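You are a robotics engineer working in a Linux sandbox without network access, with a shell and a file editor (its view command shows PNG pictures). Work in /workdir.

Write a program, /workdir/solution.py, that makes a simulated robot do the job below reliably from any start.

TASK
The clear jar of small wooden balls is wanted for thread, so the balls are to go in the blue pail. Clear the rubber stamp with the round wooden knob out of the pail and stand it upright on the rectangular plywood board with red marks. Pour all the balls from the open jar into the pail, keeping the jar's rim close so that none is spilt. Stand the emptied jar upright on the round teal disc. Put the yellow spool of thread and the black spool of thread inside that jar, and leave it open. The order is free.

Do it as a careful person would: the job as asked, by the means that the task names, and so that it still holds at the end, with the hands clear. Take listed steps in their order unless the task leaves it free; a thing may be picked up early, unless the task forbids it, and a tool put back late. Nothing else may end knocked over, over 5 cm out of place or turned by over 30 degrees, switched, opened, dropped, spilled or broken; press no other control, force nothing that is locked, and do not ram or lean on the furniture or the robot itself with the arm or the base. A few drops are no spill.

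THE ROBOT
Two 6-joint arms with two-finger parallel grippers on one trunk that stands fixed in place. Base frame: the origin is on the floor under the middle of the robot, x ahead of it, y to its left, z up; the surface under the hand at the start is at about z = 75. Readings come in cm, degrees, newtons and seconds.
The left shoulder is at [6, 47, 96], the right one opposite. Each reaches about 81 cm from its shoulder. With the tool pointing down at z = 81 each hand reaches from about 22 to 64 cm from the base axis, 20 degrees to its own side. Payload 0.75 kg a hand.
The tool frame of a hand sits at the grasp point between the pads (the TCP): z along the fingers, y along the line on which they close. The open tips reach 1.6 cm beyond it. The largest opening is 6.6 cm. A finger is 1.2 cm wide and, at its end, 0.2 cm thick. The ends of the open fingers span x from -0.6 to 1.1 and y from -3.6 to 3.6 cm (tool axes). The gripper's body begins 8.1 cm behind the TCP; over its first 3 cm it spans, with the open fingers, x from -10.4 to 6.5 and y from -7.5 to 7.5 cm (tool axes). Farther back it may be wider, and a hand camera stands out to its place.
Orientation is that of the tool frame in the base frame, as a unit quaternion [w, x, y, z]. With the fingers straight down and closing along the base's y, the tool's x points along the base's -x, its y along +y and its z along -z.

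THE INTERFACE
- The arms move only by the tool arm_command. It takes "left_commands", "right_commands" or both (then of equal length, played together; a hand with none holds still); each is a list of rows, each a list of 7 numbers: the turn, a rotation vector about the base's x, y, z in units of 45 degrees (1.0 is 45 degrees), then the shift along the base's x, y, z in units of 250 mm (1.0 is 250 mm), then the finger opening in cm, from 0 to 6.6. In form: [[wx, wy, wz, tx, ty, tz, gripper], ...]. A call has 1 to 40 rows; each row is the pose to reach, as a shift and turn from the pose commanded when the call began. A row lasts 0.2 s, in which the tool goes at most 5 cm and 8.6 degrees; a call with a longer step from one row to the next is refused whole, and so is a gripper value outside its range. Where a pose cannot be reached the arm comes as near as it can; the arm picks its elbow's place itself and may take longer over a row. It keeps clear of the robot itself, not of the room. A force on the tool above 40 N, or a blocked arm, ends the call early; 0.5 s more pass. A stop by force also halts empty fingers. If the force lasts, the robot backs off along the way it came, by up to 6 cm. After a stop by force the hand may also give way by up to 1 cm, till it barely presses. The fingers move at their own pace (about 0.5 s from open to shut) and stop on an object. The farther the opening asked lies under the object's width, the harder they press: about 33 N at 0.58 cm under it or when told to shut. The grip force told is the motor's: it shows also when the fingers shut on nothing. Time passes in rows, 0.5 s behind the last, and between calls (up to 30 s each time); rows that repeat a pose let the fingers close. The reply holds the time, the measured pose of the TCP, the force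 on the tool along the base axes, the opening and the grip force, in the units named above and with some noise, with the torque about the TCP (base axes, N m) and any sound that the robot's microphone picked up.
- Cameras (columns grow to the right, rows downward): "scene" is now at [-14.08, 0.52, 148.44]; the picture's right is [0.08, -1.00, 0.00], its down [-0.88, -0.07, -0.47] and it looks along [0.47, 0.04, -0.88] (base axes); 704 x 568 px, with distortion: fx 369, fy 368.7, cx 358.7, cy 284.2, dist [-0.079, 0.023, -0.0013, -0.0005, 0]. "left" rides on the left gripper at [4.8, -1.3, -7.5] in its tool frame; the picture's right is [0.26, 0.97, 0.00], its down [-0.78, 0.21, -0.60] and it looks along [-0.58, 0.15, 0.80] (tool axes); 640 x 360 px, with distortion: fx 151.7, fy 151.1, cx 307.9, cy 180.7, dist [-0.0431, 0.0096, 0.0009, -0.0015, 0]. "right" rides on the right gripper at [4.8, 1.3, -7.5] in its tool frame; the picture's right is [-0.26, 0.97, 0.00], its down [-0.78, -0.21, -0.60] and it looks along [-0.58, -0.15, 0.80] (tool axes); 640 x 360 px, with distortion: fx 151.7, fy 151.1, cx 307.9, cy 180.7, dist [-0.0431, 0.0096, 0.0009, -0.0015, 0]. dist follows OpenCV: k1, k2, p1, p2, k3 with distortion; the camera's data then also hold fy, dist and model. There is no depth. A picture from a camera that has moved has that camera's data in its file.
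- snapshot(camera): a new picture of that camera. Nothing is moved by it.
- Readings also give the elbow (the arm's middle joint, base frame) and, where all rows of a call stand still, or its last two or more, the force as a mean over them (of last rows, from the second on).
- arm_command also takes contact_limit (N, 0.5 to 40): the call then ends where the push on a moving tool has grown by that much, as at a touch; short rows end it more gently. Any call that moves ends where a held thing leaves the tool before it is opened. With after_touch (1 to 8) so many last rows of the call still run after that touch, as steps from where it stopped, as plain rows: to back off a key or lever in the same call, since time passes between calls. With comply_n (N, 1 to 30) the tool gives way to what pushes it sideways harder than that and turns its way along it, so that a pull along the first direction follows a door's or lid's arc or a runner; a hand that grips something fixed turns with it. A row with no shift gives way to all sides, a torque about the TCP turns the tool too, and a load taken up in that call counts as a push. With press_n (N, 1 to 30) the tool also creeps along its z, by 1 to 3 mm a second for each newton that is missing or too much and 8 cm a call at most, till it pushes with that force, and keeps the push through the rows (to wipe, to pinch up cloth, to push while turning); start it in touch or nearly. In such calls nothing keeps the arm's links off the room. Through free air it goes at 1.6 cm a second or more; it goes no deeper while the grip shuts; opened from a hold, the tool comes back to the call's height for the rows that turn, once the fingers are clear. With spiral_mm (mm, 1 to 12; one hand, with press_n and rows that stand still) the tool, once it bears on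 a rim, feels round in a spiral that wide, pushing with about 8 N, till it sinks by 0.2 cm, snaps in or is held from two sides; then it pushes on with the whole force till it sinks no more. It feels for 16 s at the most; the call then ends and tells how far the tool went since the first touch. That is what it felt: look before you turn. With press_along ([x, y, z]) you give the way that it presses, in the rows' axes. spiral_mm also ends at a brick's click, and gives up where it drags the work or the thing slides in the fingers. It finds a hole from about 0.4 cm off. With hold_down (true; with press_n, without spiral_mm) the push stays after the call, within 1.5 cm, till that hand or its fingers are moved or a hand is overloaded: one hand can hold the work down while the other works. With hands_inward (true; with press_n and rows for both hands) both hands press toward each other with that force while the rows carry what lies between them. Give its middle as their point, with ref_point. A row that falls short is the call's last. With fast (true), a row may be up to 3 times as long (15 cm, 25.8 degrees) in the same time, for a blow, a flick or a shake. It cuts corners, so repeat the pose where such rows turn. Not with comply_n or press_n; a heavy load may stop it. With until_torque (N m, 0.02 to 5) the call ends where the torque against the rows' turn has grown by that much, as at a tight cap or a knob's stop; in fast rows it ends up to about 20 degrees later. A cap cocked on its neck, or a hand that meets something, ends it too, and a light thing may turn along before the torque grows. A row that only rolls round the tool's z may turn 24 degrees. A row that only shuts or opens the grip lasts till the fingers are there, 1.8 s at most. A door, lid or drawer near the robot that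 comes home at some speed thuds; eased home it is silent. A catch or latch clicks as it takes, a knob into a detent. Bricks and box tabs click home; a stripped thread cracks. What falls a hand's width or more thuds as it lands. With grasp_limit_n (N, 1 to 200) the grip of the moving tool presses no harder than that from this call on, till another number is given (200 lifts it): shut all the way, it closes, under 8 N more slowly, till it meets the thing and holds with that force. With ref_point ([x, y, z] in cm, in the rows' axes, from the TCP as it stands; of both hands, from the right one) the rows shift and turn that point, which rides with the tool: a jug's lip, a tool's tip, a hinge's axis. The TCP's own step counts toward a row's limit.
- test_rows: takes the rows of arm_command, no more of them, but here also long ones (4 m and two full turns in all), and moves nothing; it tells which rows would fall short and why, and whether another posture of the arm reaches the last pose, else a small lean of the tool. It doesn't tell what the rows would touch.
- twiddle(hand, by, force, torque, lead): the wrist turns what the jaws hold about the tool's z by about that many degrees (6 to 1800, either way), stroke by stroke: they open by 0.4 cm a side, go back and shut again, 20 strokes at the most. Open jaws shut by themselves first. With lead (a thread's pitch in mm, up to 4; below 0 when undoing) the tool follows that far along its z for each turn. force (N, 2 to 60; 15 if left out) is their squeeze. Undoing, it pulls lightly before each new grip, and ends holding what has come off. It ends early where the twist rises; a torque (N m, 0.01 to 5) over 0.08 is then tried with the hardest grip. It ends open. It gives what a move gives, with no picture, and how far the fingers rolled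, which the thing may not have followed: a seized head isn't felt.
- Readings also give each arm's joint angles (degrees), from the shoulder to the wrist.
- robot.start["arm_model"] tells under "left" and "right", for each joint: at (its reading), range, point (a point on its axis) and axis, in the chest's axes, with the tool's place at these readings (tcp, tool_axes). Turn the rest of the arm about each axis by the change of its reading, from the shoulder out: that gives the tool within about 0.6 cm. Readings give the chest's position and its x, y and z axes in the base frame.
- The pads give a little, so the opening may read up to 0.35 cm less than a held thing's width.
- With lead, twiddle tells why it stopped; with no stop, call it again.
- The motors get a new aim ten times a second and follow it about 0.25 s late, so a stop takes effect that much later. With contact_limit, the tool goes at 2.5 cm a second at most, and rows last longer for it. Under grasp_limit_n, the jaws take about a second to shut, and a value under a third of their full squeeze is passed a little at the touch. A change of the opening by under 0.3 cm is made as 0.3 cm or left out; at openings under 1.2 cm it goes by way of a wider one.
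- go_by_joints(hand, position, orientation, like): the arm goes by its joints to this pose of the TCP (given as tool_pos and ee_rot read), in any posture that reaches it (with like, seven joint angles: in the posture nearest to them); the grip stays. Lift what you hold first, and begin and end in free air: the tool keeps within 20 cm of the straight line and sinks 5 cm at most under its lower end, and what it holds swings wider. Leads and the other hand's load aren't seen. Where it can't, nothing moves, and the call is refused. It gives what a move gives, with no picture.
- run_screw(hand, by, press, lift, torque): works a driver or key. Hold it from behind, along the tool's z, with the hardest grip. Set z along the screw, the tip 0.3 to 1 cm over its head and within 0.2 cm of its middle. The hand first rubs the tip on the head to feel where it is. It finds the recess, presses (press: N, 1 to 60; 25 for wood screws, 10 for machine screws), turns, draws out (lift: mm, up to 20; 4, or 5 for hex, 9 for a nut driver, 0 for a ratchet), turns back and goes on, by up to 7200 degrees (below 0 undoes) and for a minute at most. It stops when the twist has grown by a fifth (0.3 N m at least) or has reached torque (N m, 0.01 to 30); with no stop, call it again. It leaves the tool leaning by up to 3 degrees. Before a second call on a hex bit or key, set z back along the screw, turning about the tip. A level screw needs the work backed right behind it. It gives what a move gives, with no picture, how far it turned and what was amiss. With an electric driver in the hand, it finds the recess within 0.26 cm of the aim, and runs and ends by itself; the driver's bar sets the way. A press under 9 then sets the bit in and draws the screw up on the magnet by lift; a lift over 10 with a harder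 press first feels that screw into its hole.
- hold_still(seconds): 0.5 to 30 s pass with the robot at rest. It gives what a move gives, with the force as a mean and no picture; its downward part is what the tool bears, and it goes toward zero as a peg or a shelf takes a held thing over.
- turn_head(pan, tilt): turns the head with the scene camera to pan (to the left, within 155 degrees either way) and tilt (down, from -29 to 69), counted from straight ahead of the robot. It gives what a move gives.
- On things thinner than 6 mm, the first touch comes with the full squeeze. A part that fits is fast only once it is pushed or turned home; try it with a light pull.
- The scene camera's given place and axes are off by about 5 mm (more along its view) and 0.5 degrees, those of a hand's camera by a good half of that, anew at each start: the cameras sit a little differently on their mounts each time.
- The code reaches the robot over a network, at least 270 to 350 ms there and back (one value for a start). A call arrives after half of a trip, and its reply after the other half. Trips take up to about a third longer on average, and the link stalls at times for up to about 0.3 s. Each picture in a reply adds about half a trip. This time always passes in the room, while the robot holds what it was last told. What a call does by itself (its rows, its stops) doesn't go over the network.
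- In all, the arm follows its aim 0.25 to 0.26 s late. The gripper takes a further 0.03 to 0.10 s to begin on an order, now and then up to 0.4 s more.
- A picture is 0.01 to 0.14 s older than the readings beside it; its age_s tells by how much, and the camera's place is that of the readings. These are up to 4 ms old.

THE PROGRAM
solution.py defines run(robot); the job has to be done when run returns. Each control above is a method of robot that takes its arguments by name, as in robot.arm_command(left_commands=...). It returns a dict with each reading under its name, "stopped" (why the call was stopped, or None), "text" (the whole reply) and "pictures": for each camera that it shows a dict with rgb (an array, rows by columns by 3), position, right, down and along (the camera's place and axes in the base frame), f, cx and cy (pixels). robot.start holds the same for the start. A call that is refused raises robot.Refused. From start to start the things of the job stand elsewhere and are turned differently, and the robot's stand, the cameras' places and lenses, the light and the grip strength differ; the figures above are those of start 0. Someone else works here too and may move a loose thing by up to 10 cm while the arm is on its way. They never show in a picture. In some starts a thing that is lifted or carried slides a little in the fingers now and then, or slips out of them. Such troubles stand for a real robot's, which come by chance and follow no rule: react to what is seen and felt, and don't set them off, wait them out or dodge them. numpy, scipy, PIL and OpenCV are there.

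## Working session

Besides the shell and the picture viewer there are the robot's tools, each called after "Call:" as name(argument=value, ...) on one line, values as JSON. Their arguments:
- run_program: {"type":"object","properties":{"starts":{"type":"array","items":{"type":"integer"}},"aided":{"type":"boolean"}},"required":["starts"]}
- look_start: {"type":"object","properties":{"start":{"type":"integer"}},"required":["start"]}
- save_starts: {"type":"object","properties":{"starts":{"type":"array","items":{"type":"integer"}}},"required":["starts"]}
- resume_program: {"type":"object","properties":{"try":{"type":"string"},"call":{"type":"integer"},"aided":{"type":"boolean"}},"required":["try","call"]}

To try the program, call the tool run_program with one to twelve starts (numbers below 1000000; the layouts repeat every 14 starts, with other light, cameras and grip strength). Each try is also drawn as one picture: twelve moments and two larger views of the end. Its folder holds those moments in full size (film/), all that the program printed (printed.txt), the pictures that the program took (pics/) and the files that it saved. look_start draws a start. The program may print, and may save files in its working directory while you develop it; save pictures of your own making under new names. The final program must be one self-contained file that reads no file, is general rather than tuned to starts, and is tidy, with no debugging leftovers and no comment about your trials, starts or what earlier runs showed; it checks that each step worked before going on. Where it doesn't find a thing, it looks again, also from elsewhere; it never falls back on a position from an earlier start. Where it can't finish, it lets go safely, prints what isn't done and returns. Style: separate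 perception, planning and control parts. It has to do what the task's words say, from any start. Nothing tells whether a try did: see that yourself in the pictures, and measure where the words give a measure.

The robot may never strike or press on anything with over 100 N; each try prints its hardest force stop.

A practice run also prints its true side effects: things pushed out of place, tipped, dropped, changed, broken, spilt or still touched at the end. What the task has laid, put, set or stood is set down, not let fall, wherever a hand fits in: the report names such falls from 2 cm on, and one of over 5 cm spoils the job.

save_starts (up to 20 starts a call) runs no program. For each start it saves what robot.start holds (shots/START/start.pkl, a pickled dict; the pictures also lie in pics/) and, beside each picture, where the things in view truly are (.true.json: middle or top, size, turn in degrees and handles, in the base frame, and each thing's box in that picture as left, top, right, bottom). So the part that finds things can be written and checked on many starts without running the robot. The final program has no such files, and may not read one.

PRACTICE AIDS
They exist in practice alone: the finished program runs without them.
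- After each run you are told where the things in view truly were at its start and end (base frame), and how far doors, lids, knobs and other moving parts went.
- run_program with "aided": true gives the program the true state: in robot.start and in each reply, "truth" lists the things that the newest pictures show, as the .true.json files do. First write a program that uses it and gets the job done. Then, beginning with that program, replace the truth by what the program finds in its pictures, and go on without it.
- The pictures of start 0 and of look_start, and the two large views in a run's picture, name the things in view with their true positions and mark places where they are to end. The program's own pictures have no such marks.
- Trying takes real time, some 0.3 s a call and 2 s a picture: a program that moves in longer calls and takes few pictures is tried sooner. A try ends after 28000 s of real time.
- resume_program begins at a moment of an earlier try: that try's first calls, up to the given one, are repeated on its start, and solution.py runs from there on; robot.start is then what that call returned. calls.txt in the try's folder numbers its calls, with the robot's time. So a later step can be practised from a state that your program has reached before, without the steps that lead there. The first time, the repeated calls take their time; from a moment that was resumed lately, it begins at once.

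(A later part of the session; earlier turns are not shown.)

View /tmp/a.png

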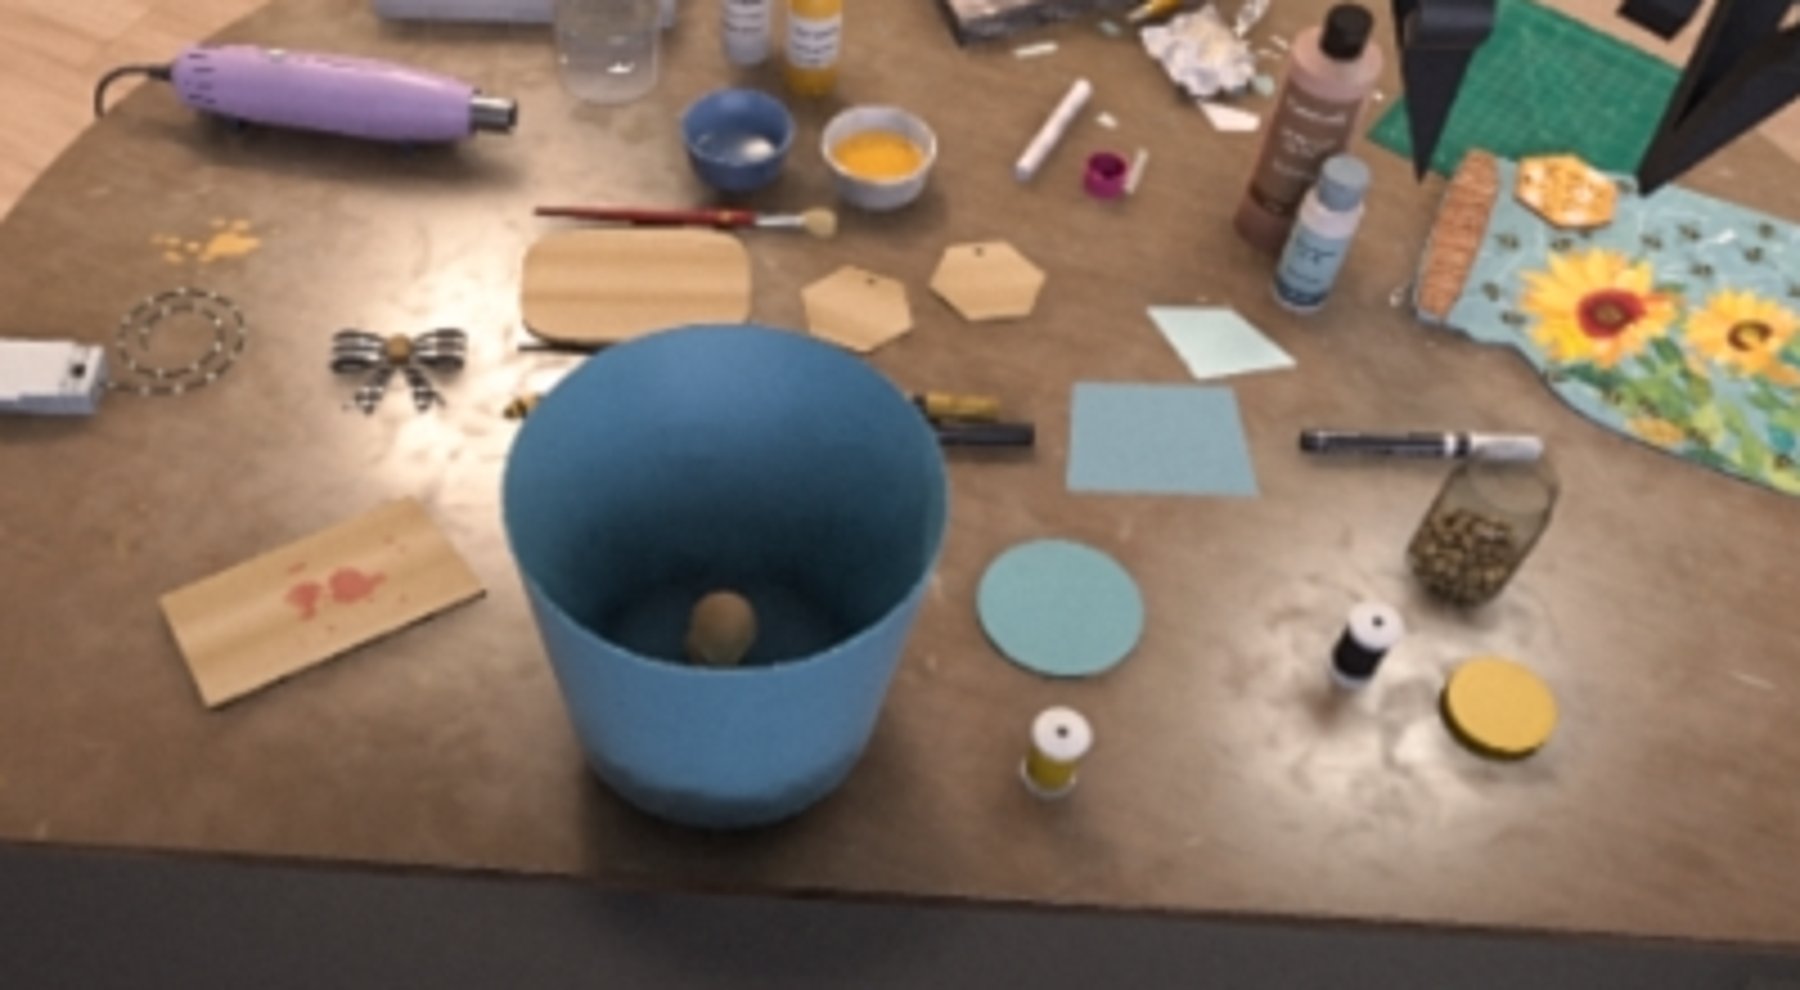

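View /tmp/b.png

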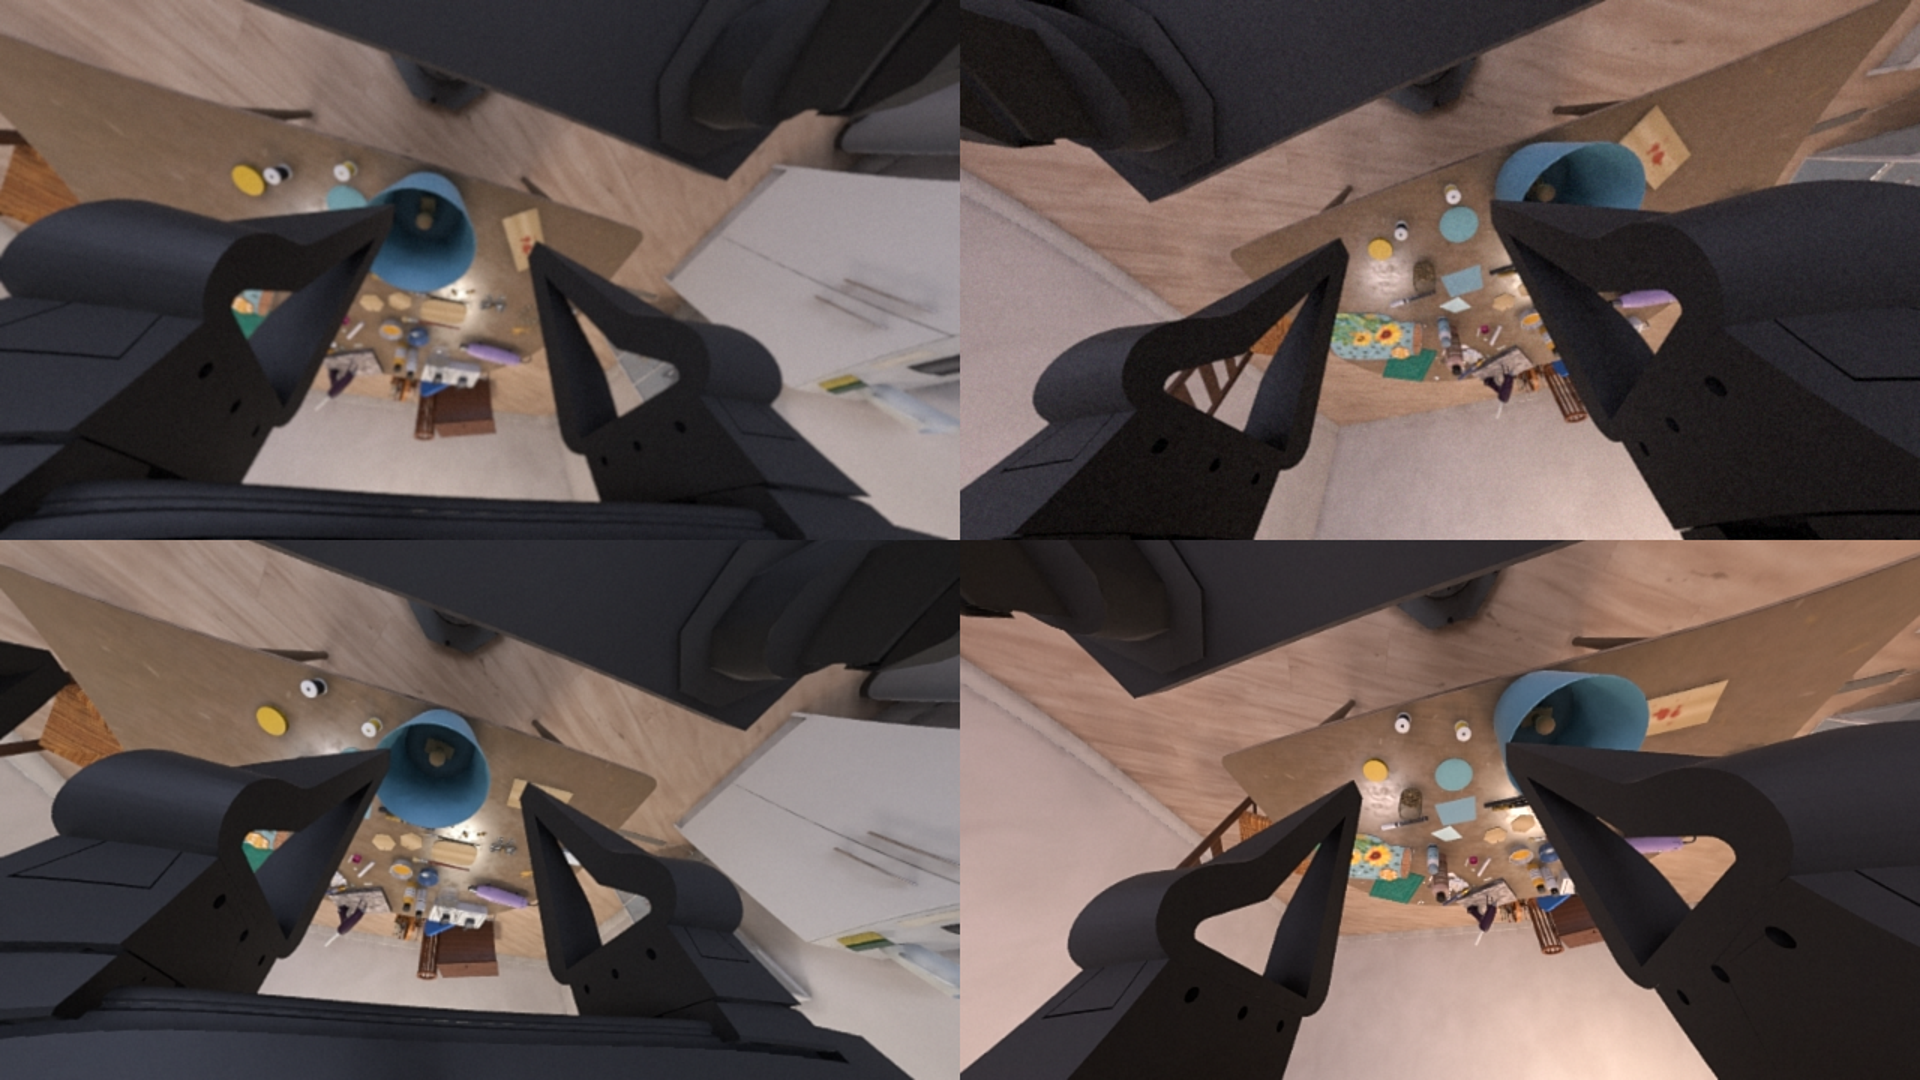

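```bash
mkdir -p /workdir/dev && cd /workdir && cat > dev/probe_lib.py <<'EOF'
import numpy as np, pickle, time
from scipy.spatial.transform import Rotation as Rot
def q2R(q): return Rot.from_quat([q[1],q[2],q[3],q[0]]).as_matrix()
def rv(v): return Rot.from_rotvec(v).as_matrix()
def tool_R(heading, pitch, roll=0.0):
    """heading: azimuth of fingers (deg); pitch: below horizontal (90 = down); roll about tool z"""
    h,p=np.radians([heading,pitch])
    z=np.array([np.cos(h)*np.cos(p),np.sin(h)*np.cos(p),-np.sin(p)])
    y=np.array([-np.sin(h),np.cos(h),0]); x=np.cross(y,z)
    return np.column_stack([x,y,z])@rv([0,0,np.radians(roll)])
class Bot:
    def __init__(s,robot):
        s.r=robot; s.last=robot.start; s.log=[]
        s.cmd={h:(np.array(s.last[h+'_tool_pos']),q2R(s.last[h+'_ee_rot'])) for h in('left','right')}
        s.grip={'left':6.6,'right':6.6}
    def meas(s,h): return np.array(s.last[h+'_tool_pos']),q2R(s.last[h+'_ee_rot'])
    def rec(s,tag,rep):
        s.log.append((tag,{k:v for k,v in rep.items()},{h:s.cmd[h] for h in s.cmd}))
        if 'left_tool_pos' in rep or 'right_tool_pos' in rep: s.last={**s.last,**rep}
        return rep
    def move(s,h,p=None,R=None,grip=None,step=3.0,astep=6.0,hold=1,tag='',**kw):
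        p0,R0=s.cmd[h]
        p=p0 if p is None else np.array(p,float); R=R0 if R is None else R
        if grip is not None: s.grip[h]=grip
        w=Rot.from_matrix(R@R0.T).as_rotvec()
        n=int(max(1,np.ceil(np.linalg.norm(p-p0)/step),np.ceil(np.degrees(np.linalg.norm(w))/astep)))
        rows=[list(np.degrees(w)*k/n/45)+list((p-p0)*k/n/25)+[s.grip[h]] for k in range(1,n+1)]
        rows+= [rows[-1]]*hold
        rows=[[float(x) for x in r] for r in rows]
        t=time.time()
        rep=s.r.arm_command(**{h+'_commands':rows},**kw)
        s.cmd[h]=(p,R); s.rec(tag,rep)
        pm,Rm=s.meas(h)
        print(tag,h,'cmd',p.round(2),'err',(pm-p).round(2),'rot',np.degrees(Rot.from_matrix(Rm@R.T).as_rotvec()).round(1),'stop',rep['stopped'],'F',rep[h+'_force'],'w',rep[h+'_gripper_width'],'pics',list(rep.get('pictures',{})),'t',rep['t'],'real %.1f'%(time.time()-t))
        return rep
    def snap(s,c,tag=''):
        return s.rec(tag,s.r.snapshot(camera=c))
    def save(s,name='log.pkl'): pickle.dump(s.log,open(name,'wb'))
EOF
cat dev/probe_lib.py > solution.py; cat >> solution.py <<'EOF'
def run(robot):
    b=Bot(robot)
    print([k for k in robot.start], dir(robot))
    b.rec('start',robot.start)
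    rep=b.move('left',[33.3,2.9,108],tool_R(-58,90),tag='above pail')
    print(rep['text']); print(rep.keys()); print(rep.get('truth'))
    rep=b.snap('scene','s'); print(rep['text']); print(rep.keys())
    b.snap('left','l')
    b.move('left',[33.3,2.9,98],tool_R(-58,90),tag='pail 98'); b.snap('left','l')
    b.move('left',[33.3,2.9,91],tool_R(-58,90),tag='pail 91'); b.snap('left','l'); b.snap('scene','s')
    b.move('left',[33.3,2.9,108],tool_R(-58,90),tag='up')
    b.move('left',[35,25,108],tool_R(-58,90),tag='away')
    b.move('right',[36,-39.5,92],tool_R(14,35),tag='jar view'); b.snap('right','r'); b.snap('scene','s')
    b.move('right',[39,-38.8,86],tool_R(14,35),tag='jar view2'); b.snap('right','r')
    b.move('right',[44.6,-37.4,90],tool_R(14,70),tag='jar view3'); b.snap('right','r')
    b.move('right',[44.6,-37.4,87],tool_R(14,90),tag='jar view4'); b.snap('right','r')
    b.move('right',[37.5,-30.6,87],tool_R(14,90),tag='spool'); b.snap('right','r')
    b.move('right',[37.5,-30.6,82],tool_R(14,90),tag='spool'); b.snap('right','r')
    b.move('right',[37.5,-30.6,100],tool_R(14,90),tag='up')
    b.move('right',[25,-5,118],tool_R(90,0,0),tag='side show'); 
    rep=robot.turn_head(pan=-10,tilt=35); print(rep['text']); print(rep.keys(), list(rep.get('pictures',{})))
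    b.snap('scene','s')
    b.move('right',[25,-5,118],tool_R(90,0,-50),grip=2.8,tag='side show'); b.snap('scene','s')
    b.move('right',[25,-5,118],tool_R(90,0,40),tag='side show'); b.snap('scene','s')
    b.save()
EOF
```

```text
(no output)
```

Call:
run_program(starts=[0], aided=true)

```text
start 0: the program ran to its end; ended at 44 s after 31 calls; force stops 0; side effects: none; picture: runs/002_start0/film.png
truly, at the start (base frame, cm): price stamp middle [33.3, 2.9, 79.3], turned 14.0 degrees; plywood offcut middle [38.2, 24.9, 75.3], turned -58.0 degrees; craft ball jar middle [44.6, -37.4, 79.0], turned 88.0 degrees; slop pail middle [33.3, 2.9, 83.5], turned 14.0 degrees; teal wooden round middle [40.1, -15.0, 75.2], turned 83.0 degrees; thread spool middle [29.7, -14.0, 77.1], turned 68.0 degrees; thread spool middle [37.5, -30.6, 77.1], turned -92.0 degrees; craft ball jar lid middle [35.0, -38.0, 75.6], turned -90.0 degrees
truly, at the end (base frame, cm): price stamp middle [33.3, 2.9, 79.3], turned 14.0 degrees; plywood offcut middle [38.2, 24.9, 75.3], turned -58.0 degrees; craft ball jar middle [44.6, -37.4, 79.0], turned 88.0 degrees; slop pail middle [33.3, 2.9, 83.5], turned 14.0 degrees; teal wooden round middle [40.1, -15.0, 75.2], turned 83.0 degrees; thread spool middle [29.7, -14.0, 77.1], turned 68.0 degrees; thread spool middle [37.5, -30.6, 77.1], turned -92.0 degrees; wooden bee middle [52.5, 15.5, 75.3], turned -60.0 degrees; wired gingham bow middle [54.3, 23.3, 75.6], turned -85.0 degrees; battery box lid middle [52.3, 45.5, 76.9], turned to -0.0 degrees (shut 0.0, open 150.0); fairy light string middle [56.5, 37.2, 75.2]; fairy light battery box middle [52.5, 44.7, 75.9], turned -90.0 degrees; round paint brush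 middle [57.1, 7.5, 75.4], turned 1.0 degrees; wooden plaque middle [62.5, 10.0, 75.3], turned -86.0 degrees
truly, parts that move: battery box lid turns from 0 (shut) to 150 (open) degrees: -0 at the start, -0 to -0 on the way, -0 at the end; decoupage glue bottle flip lid turns from 0 (shut) to 165 (open) degrees: -0 at the start, -0 to -0 on the way, -0 at the end
2.64] rot [-0.   3.8 -0.7] stop None F [1.0, 5.1, 3.9] w 6.6 pics [] t 18.0 real 4.2
jar view2 right cmd [ 39.  -38.8  86. ] err [-3.78  0.59  8.35] rot [ 0.3  3.9 -0.8] stop None F [-0.1, 5.2, 1.9] w 6.6 pics [] t 19.9 real 1.4
jar view3 right cmd [ 44.6 -37.4  90. ] err [-9.45 -0.78  4.19] rot [  8.3 -29.9  -0.9] stop None F [0.2, -2.4, -1.1] w 6.6 pics [] t 21.4 real 1.5
jar view4 right cmd [ 44.6 -37.4  87. ] err [-9.81 -0.6   3.82] rot [  7.8 -29.3  -1. ] stop None F [-11.3, -2.4, -2.5] w 6.6 pics [] t 24.0 real 3.4
spool right cmd [ 37.5 -30.6  87. ] err [-9.24 -0.52  3.7 ] rot [  7.4 -29.2  -0.9] stop None F [9.6, 5.4, -1.4] w 6.6 pics [] t 26.3 real 2.6
spool right cmd [ 37.5 -30.6  82. ] err [-9.21 -0.52  4.36] rot [  8.  -30.   -1.1] stop None F [1.0, 1.9, 6.1] w 6.6 pics [] t 28.2 real 1.8
up right cmd [ 37.5 -30.6 100. ] err [-9.34 -0.67  3.06] rot [  6.7 -28.6  -0.8] stop None F [2.5, 0.5, -10.0] w 6.6 pics [] t 30.9 real 2.6
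side show right cmd [ 25.  -5. 118.] err [-4.76 -9.99 -2.36] rot [  2.6  15.9 -26. ] stop None F [2.9, -1.7, 8.5] w 6.6 pics [] t 34.6 real 4.7
t: 36.3
left_tool_pos: [34.96, 25.17, 107.36]
left_ee_rot: [-0.01, 0.482, 0.876, 0.0]
left_force: [5.4, -3.6, 0.7]
left_torque: [0.1, 0.05, 0.06]
left_gripper_width: 6.6
left_gripper_force: 0.0
left_joint angles: [37.0, 1.4, 0.0, 85.8, 0.1, 94.0, -20.7]
left_elbow: [11.3, 43.0, 125.8]
right_tool_pos: [20.26, -14.99, 115.55]
right_ee_rot: [0.537, -0.29, 0.652, 0.449]
right_force: [2.7, -3.0, 6.7]
right_torque: [-0.32, 0.11, 0.15]
right_gripper_width: 6.6
right_gripper_force: 0.0
right_joint angles: [68.8, -38.5, 0.0, 142.4, -158.9, 13.6, 175.4]
right_elbow: [0.89, -60.1, 123.2]
chest position: [0.0, 0.01, 96.01]
chest axes: [[1.0, 0.0, 0.0], [0.0, 1.0, 0.0], [0.0, 0.0, 1.0]]
head pan, tilt: [-10.0, 34.9]
dict_keys(['stopped', 'text', 't', 'left_tool_pos', 'left_ee_rot', 'left_force', 'left_torque', 'left_gripper_width', 'left_gripper_force', 'left_joint angles', 'left_elbow', 'right_tool_pos', 'right_ee_rot', 'right_force', 'right_torque', 'right_gripper_width', 'right_gripper_force', 'right_joint angles', 'right_elbow', 'chest position', 'chest axes', 'head pan, tilt', 'truth', 'pictures']) []
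side show right cmd [ 25.  -5. 118.] err [-4.89 -9.87 -2.32] rot [ 18.5  41.  -20.1] stop None F [0.2, -0.1, 8.9] w 2.79 pics [] t 38.5 real 2.0
side show right cmd [ 25.  -5. 118.] err [-5.08 -9.88 -2.99] rot [-20.7  40.8 -18.8] stop None F [-8.3, -4.8, -8.2] w 2.79 pics [] t 43.5 real 5.5
```

```bash
cd /workdir/runs/002_start0; ls . pics film; cut -c1-600 printed.txt | head -75; cat calls.txt | cut -c1-200 | head -20
```

```text
.:
calls.txt
film
film.png
log.pkl
pics
printed.txt
solution.py

film:
00_0s.png
01_4s.png
02_9s.png
03_15s.png
04_19s.png
05_24s.png
06_31s.png
07_36s.png
08_37s.png
09_39s.png
10_44s.png
11_44s.png

pics:
000_left.json
000_left.png
000_right.json
000_right.png
000_scene.json
000_scene.png
002_scene.json
002_scene.png
003_left.json
003_left.png
005_left.json
005_left.png
007_left.json
007_left.png
008_scene.json
008_scene.png
013_right.json
013_right.png
014_scene.json
014_scene.png
016_right.json
016_right.png
018_right.json
018_right.png
021_right.json
021_right.png
023_right.json
023_right.png
025_right.json
025_right.png
031_scene.json
031_scene.png
033_scene.json
033_scene.png
035_scene.json
035_scene.png
['stopped', 'text', 't', 'left_tool_pos', 'left_ee_rot', 'left_force', 'left_torque', 'left_gripper_width', 'left_gripper_force', 'left_joint angles', 'left_elbow', 'right_tool_pos', 'right_ee_rot', 'right_force', 'right_torque', 'right_gripper_width', 'right_gripper_force', 'right_joint angles', 'right_elbow', 'chest position', 'chest axes', 'head pan, tilt', 'truth', 'pictures', 'arm_model'] ['Refused', '__class__', '__delattr__', '__dict__', '__dir__', '__doc__', '__eq__', '__firstlineno__', '__format__', '__ge__', '__getattr__', '__getattribute__', '__getstate__', '__gt__', '__hash__', '__
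above pail left cmd [ 33.3   2.9 108. ] err [-0.11  0.34 -0.4 ] rot [ 0.3 -0.   0.8] stop None F [-8.5, 14.5, -7.7] w 6.6 pics [] t 3.8 real 4.6
t: 3.8
left_tool_pos: [33.19, 3.24, 107.6]
left_ee_rot: [-0.001, 0.479, 0.878, 0.002]
left_force: [-8.5, 14.5, -7.7]
left_torque: [-0.15, 0.0, -0.03]
left_gripper_width: 6.6
left_gripper_force: 0.0
left_joint angles: [58.2, 44.3, 0.0, 17.3, -0.1, 118.7, 0.8]
left_elbow: [19.32, 25.61, 113.32]
left hand out of reach, approached as far as the arm can: row 15 (row 15: the arm is stretched; short by 0.3 cm and 0.0 degrees)
right_tool_pos: [28.12, -21.63, 116.73]
right_ee_rot: [-0.004, 0.0, 1.0, -0.004]
right_force: [-3.1, -3.3, -3.9]
right_torque: [0.2, -0.21, -0.01]
right_gripper_width: 6.6
right_gripper_force: 0.1
right_joint angles: [48.9, -0.2, 0.0, 69.4, 0.0, 111.4, 48.9]
right_elbow: [9.8, -42.6, 126.01]
left joints allow a turn about the tool's z of: [170.0, -170.0]
chest position: [0.0, 0.01, 96.01]
chest axes: [[1.0, 0.0, 0.0], [0.0, 1.0, 0.0], [0.0, 0.0, 1.0]]
head pan, tilt: [4.4, 61.7]
dict_keys(['stopped', 'text', 't', 'left_tool_pos', 'left_ee_rot', 'left_force', 'left_torque', 'left_gripper_width', 'left_gripper_force', 'left_joint angles', 'left_elbow', 'left hand out of reach, approached as far as the arm can', 'right_tool_pos', 'right_ee_rot', 'right_force', 'right_torque', 'right_gripper_width', 'right_gripper_force', 'right_joint angles', 'right_elbow', "left joints allow a turn about the tool's z of", 'chest position', 'chest axes', 'head pan, tilt', 'truth', 'pictures'])
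[{'name': 'price stamp', 'centre': [33.3, 2.9, 79.3], 'size': [6.2, 3.2, 7.8], 'yaw': 14.0, 'tilt': 0, 'foot_top_z': [75.4, 83.2]}, {'name': 'plywood offcut', 'centre': [38.2, 24.9, 75.3], 'size': [16.0, 8.0, 0.6], 'yaw': -58.0, 'tilt': 0, 'foot_top_z': [75.0, 75.6]}, {'name': 'craft ball jar', 'centre': [44.6, -37.4, 79.0], 'size': [5.8, 5.8, 8.0], 'yaw': 88.0, 'tilt': 0, 'foot_top_z': [75.0, 83.0]}, {'name': 'slop pail', 'centre': [33.3, 2.9, 83.5], 'size': [19.6, 19.1, 17.0], 'yaw': 14.0, 'tilt': 0, 'foot_top_z': [75.0, 92.0]}, {'name': 'teal wooden round', 'centre': [40.1, -15.0, 75.2], 's
taken
dict_keys(['stopped', 'text', 'taken', 'truth', 'pictures'])
pail 98 left cmd [33.3  2.9 98. ] err [-0.14  0.36 -1.91] rot [1.9 1.  0.4] stop None F [15.3, -24.5, 4.0] w 6.6 pics [] t 6.5 real 2.2
pail 91 left cmd [33.3  2.9 91. ] err [-0.18  0.41 -0.26] rot [0.3 0.1 0.3] stop None F [4.8, -8.7, 5.2] w 6.6 pics [] t 8.6 real 2.4
up left cmd [ 33.3   2.9 108. ] err [-0.05  0.23 -0.57] rot [0.4 0.2 0.4] stop None F [-5.8, 8.9, -3.3] w 6.6 pics [] t 11.9 real 3.0
away left cmd [ 35.  25. 108.] err [ 0.03  0.04 -0.7 ] rot [0.7 1.  0.4] stop None F [12.9, -11.1, 8.5] w 6.6 pics [] t 14.7 real 3.4
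jar view right cmd [ 36.  -39.5  92. ] err [-0.93  1.3   2.64] rot [-0.   3.8 -0.7] stop None F [1.0, 5.1, 3.9] w 6.6 pics [] t 18.0 real 4.2
jar view2 right cmd [ 39.  -38.8  86. ] err [-3.78  0.59  8.35] rot [ 0.3  3.9 -0.8] stop None F [-0.1, 5.2, 1.9] w 6.6 pics [] t 19.9 real 1.4
jar view3 right cmd [ 44.6 -37.4  90. ] err [-9.45 -0.78  4.19] rot [  8.3 -29.9  -0.9] stop None F [0.2, -2.4, -1.1] w 6.6 pics [] t 21.4 real 1.5
jar view4 right cmd [ 44.6 -37.4  87. ] err [-9.81 -0.6   3.82] rot [  7.8 -29.3  -1. ] stop None F [-11.3, -2.4, -2.5] w 6.6 pics [] t 24.0 real 3.4
spool right cmd [ 37.5 -30.6  87. ] err [-9.24 -0.52  3.7 ] rot [  7.4 -29.2  -0.9] stop None F [9.6, 5.4, -1.4] w 6.6 pics [] t 26.3 real 2.6
spool right cmd [ 37.5 -30.6  82. ] err [-9.21 -0.52  4.36] rot [  8.  -30.   -1.1] stop None F [1.0, 1.9, 6.1] w 6.6 pics [] t 28.2 real 1.8
up right cmd [ 37.5 -30.6 100. ] err [-9.34 -0.67  3.06] rot [  6.7 -28.6  -0.8] stop None F [2.5, 0.5, -10.0] w 6.6 pics [] t 30.9 real 2.6
side show right cmd [ 25.  -5. 118.] err [-4.76 -9.99 -2.36] rot [  2.6  15.9 -26. ] stop None F [2.9, -1.7, 8.5] w 6.6 pics [] t 34.6 real 4.7
t: 36.3
left_tool_pos: [34.96, 25.17, 107.36]
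left_ee_rot: [-0.01, 0.482, 0.876, 0.0]
left_force: [5.4, -3.6, 0.7]
left_torque: [0.1, 0.05, 0.06]
left_gripper_width: 6.6
left_gripper_force: 0.0
left_joint angles: [37.0, 1.4, 0.0, 85.8, 0.1, 94.0, -20.7]
left_elbow: [11.3, 43.0, 125.8]
right_tool_pos: [20.26, -14.99, 115.55]
right_ee_rot: [0.537, -0.29, 0.652, 0.449]
right_force: [2.7, -3.0, 6.7]
right_torque: [-0.32, 0.11, 0.15]
right_gripper_width: 6.6
right_gripper_force: 0.0
right_joint angles: [68.8, -38.5, 0.0, 142.4, -158.9, 13.6, 175.4]
right_elbow: [0.89, -60.1, 123.2]
chest position: [0.0, 0.01, 96.01]
chest axes: [[1.0, 0.0, 0.0], [0.0, 1.0, 0.0], [0.0, 0.0, 1.0]]
head pan, tilt: [-10.0, 34.9]
dict_keys(['stopped', 'text', 't', 'left_tool_pos', 'left_ee_rot', 'left_force', 'left_torque', 'left_gripper_width', 'left_gripper_force', 'left_joint angles', 'left_elbow', 'right_tool_pos', 'right_ee_rot', 'right_force', 'right_torque', 'right_gripper_width', 'right_gripper_force', 'right_joint angles', 'right_elbow', 'chest position', 'chest axes', 'head pan, tilt', 'truth', 'pictures']) []
side show right cmd [ 25.  -5. 118.] err [-4.89 -9.87 -2.32] rot [ 18.5  41.  -20.1] stop None F [0.2, -0.1, 8.9] w 2.79 pics [] t 38.5 real 2.0
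side show right cmd [ 25.  -5. 118.] err [-5.08 -9.88 -2.99] rot [-20.7  40.8 -18.8] stop None F [-8.3, -4.8, -8.2] w 2.79 pics [] t 43.5 real 5.5
1 3.8 s arm_command
2 4.1 s snapshot
3 4.5 s snapshot
4 6.5 s arm_command
5 6.8 s snapshot
6 8.6 s arm_command
7 8.9 s snapshot
8 9.4 s snapshot
9 11.9 s arm_command
10 14.7 s arm_command
11 18.0 s arm_command
12 18.3 s snapshot
13 18.8 s snapshot
14 19.9 s arm_command
15 20.2 s snapshot
16 21.4 s arm_command
17 21.8 s snapshot
18 24.0 s arm_command
19 24.3 s snapshot
20 26.3 s arm_command
```

View /workdir/runs/002_start0/film.png

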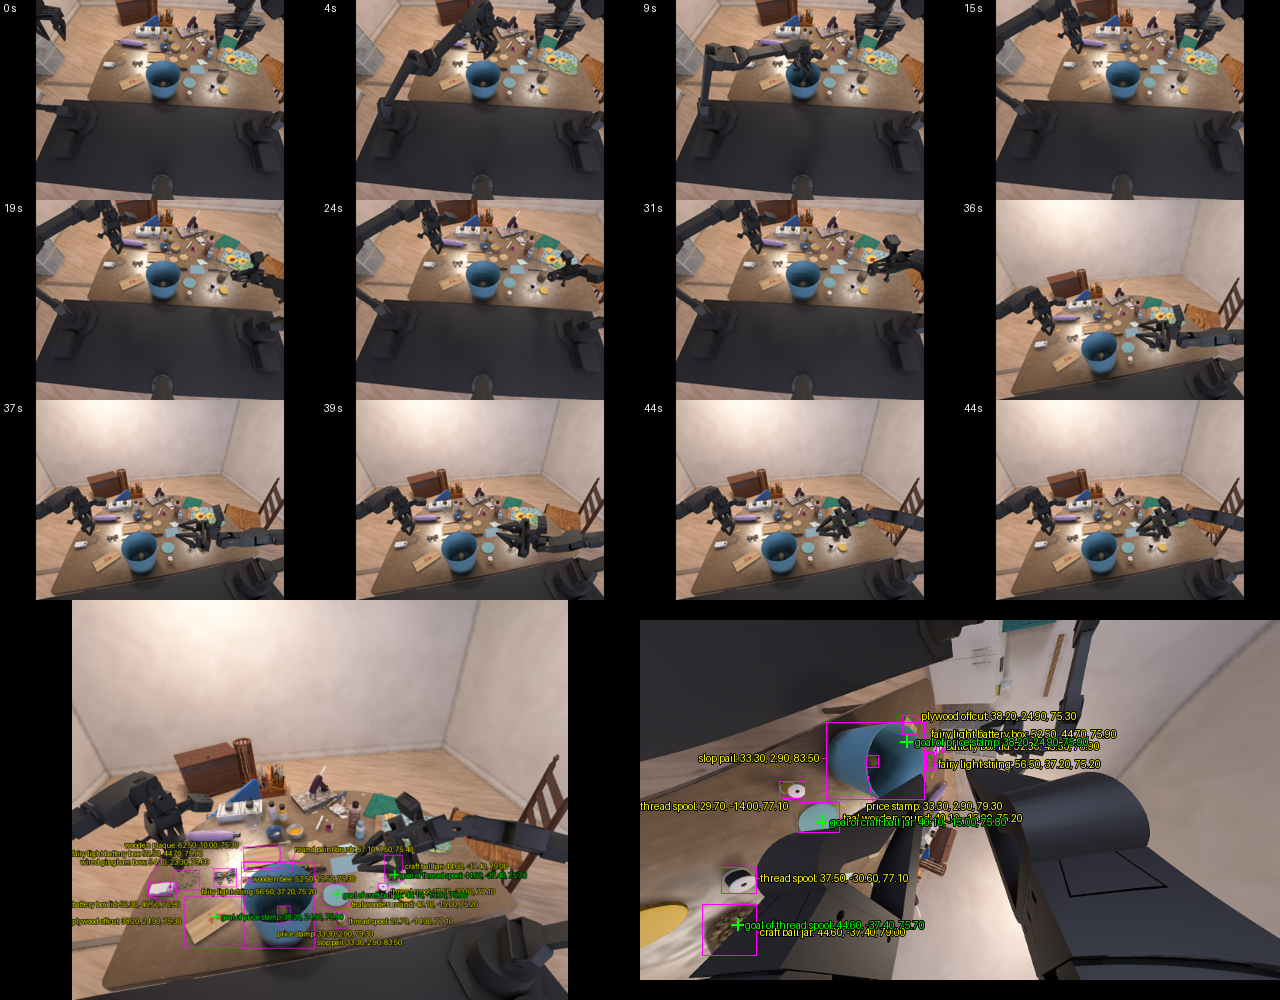

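```bash
cd /workdir/runs/002_start0; python3 -c "
import pickle
L=pickle.load(open('log.pkl','rb'))
for tag,r,c in L:
    ex=[l for l in r['text'].split('\n') if 'reach' in l or 'allow' in l or 'sound' in l]
    if 't' in r: print(tag,r['right_joint angles'],r['right_tool_pos'],ex)
"
python3 -c "
from PIL import Image
W=Image.new('RGB',(1280,720))
for k,n in enumerate(['003_left','005_left','007_left','023_right']):
    W.paste(Image.open(f'pics/{n}.png'),((k%2)*640,(k//2)*360))
W.resize((1920,1080),Image.BICUBIC).save('/tmp/b.png')
W=Image.new('RGB',(1600,1200))
for k,(n,b) in enumerate([('008_scene',(260,120,460,270)),('031_scene',(330,290,570,470)),('033_scene',(330,290,570,470)),('035_scene',(330,290,570,470))]):
    W.paste(Image.open(f'pics/{n}.png').crop(b).resize((800,600),Image.BICUBIC).point(lambda v:255*(v/255)**0.6),((k%2)*800,(k//2)*600))
W.save('/tmp/a.png')
"
```

```text
start [48.9, -0.3, 0.0, 69.5, 0.0, 111.4, 48.9] [28.12, -21.64, 116.71] []
above pail [48.9, -0.2, 0.0, 69.4, 0.0, 111.4, 48.9] [28.12, -21.63, 116.73] ['left hand out of reach, approached as far as the arm can: row 15 (row 15: the arm is stretched; short by 0.3 cm and 0.0 degrees)', "left joints allow a turn about the tool's z of: [170.0, -170.0]"]
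pail 98 [48.9, -0.2, 0.0, 69.4, 0.0, 111.5, 48.9] [28.13, -21.63, 116.74] ["left joints allow a turn about the tool's z of: [170.0, -170.0]"]
pail 91 [48.9, -0.2, 0.0, 69.4, 0.0, 111.5, 48.9] [28.13, -21.63, 116.74] ["left joints allow a turn about the tool's z of: [170.0, -170.0]"]
up [48.9, -0.2, 0.0, 69.3, 0.1, 111.5, 48.9] [28.13, -21.63, 116.75] ["left joints allow a turn about the tool's z of: [170.0, -170.0]"]
away [48.9, -0.2, 0.0, 69.3, 0.1, 111.5, 48.9] [28.13, -21.63, 116.75] ["left joints allow a turn about the tool's z of: [150.0, -190.0]"]
jar view [19.7, -28.6, 0.0, 155.5, -65.5, 4.7, 70.1] [35.07, -38.2, 94.64] ["right hand out of reach, approached as far as the arm can: row 11 (row 11: the arm can't take that pose from this posture; short by 2.6 cm and 5.0 degrees)", "right joints allow a turn about the tool's z of: [110.0, -260.0]"]
jar view2 [19.5, -27.8, 0.0, 155.8, -79.3, 4.4, 84.1] [35.22, -38.21, 94.35] ["right hand out of reach, approached as far as the arm can: row 1 (row 1: the arm can't take that pose from this posture; short by 2.0 cm and 0.0 degrees)", "right joints allow a turn about the tool's z of: [100.0, -270.0]"]
jar view3 [19.7, -27.6, 0.0, 155.9, -78.8, 4.4, 83.6] [35.15, -38.18, 94.19] ["right hand out of reach, approached as far as the arm can: row 1 (row 1: the arm can't take that pose from this posture; short by 1.2 cm and 6.0 degrees)", "right joints allow a turn about the tool's z of: [110.0, -260.0]"]
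jar view4 [18.8, -18.1, 0.0, 145.7, -5.7, 22.4, 10.4] [34.79, -38.0, 90.82] ["right joints allow a turn about the tool's z of: [160.0, -180.0]"]
spool [47.1, -21.6, 0.0, 148.7, -32.1, 31.1, 58.5] [28.26, -31.12, 90.7] ["right joints allow a turn about the tool's z of: [110.0, -230.0]"]
spool [47.2, -13.0, 0.0, 153.4, -52.6, 20.6, 81.2] [28.29, -31.12, 86.36] ["right joints allow a turn about the tool's z of: [90.0, -250.0]"]
up [47.1, -32.7, 0.0, 130.3, -18.8, 58.9, 40.4] [28.16, -31.27, 103.06] ["right joints allow a turn about the tool's z of: [130.0, -210.0]"]
side show [68.7, -38.5, 0.0, 142.4, -159.2, 13.6, 175.8] [20.24, -14.99, 115.64] ['right hand out of reach, approached as far as the arm can: row 13 (row 13: joint 6 at its end (1 is at the shoulder); short by 1.6 cm and 6.0 degrees)', "right joints allow a turn about the tool's z of: [0.0, -350.0]"]
side show [68.0, -34.8, 0.0, 147.7, -174.3, 32.6, 168.6] [20.11, -14.87, 115.68] ['right hand out of reach, approached as far as the arm can: row 5 (row 5: joint 4 at its end (1 is at the shoulder); short by 0.2 cm and 3.0 degrees)', "right joints allow a turn about the tool's z of: [0.0, -340.0]"]
side show [53.8, -34.7, 0.0, 125.7, 43.3, 34.6, 29.9] [19.92, -14.88, 115.01] ["right joints allow a turn about the tool's z of: [140.0, -200.0]"]
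```

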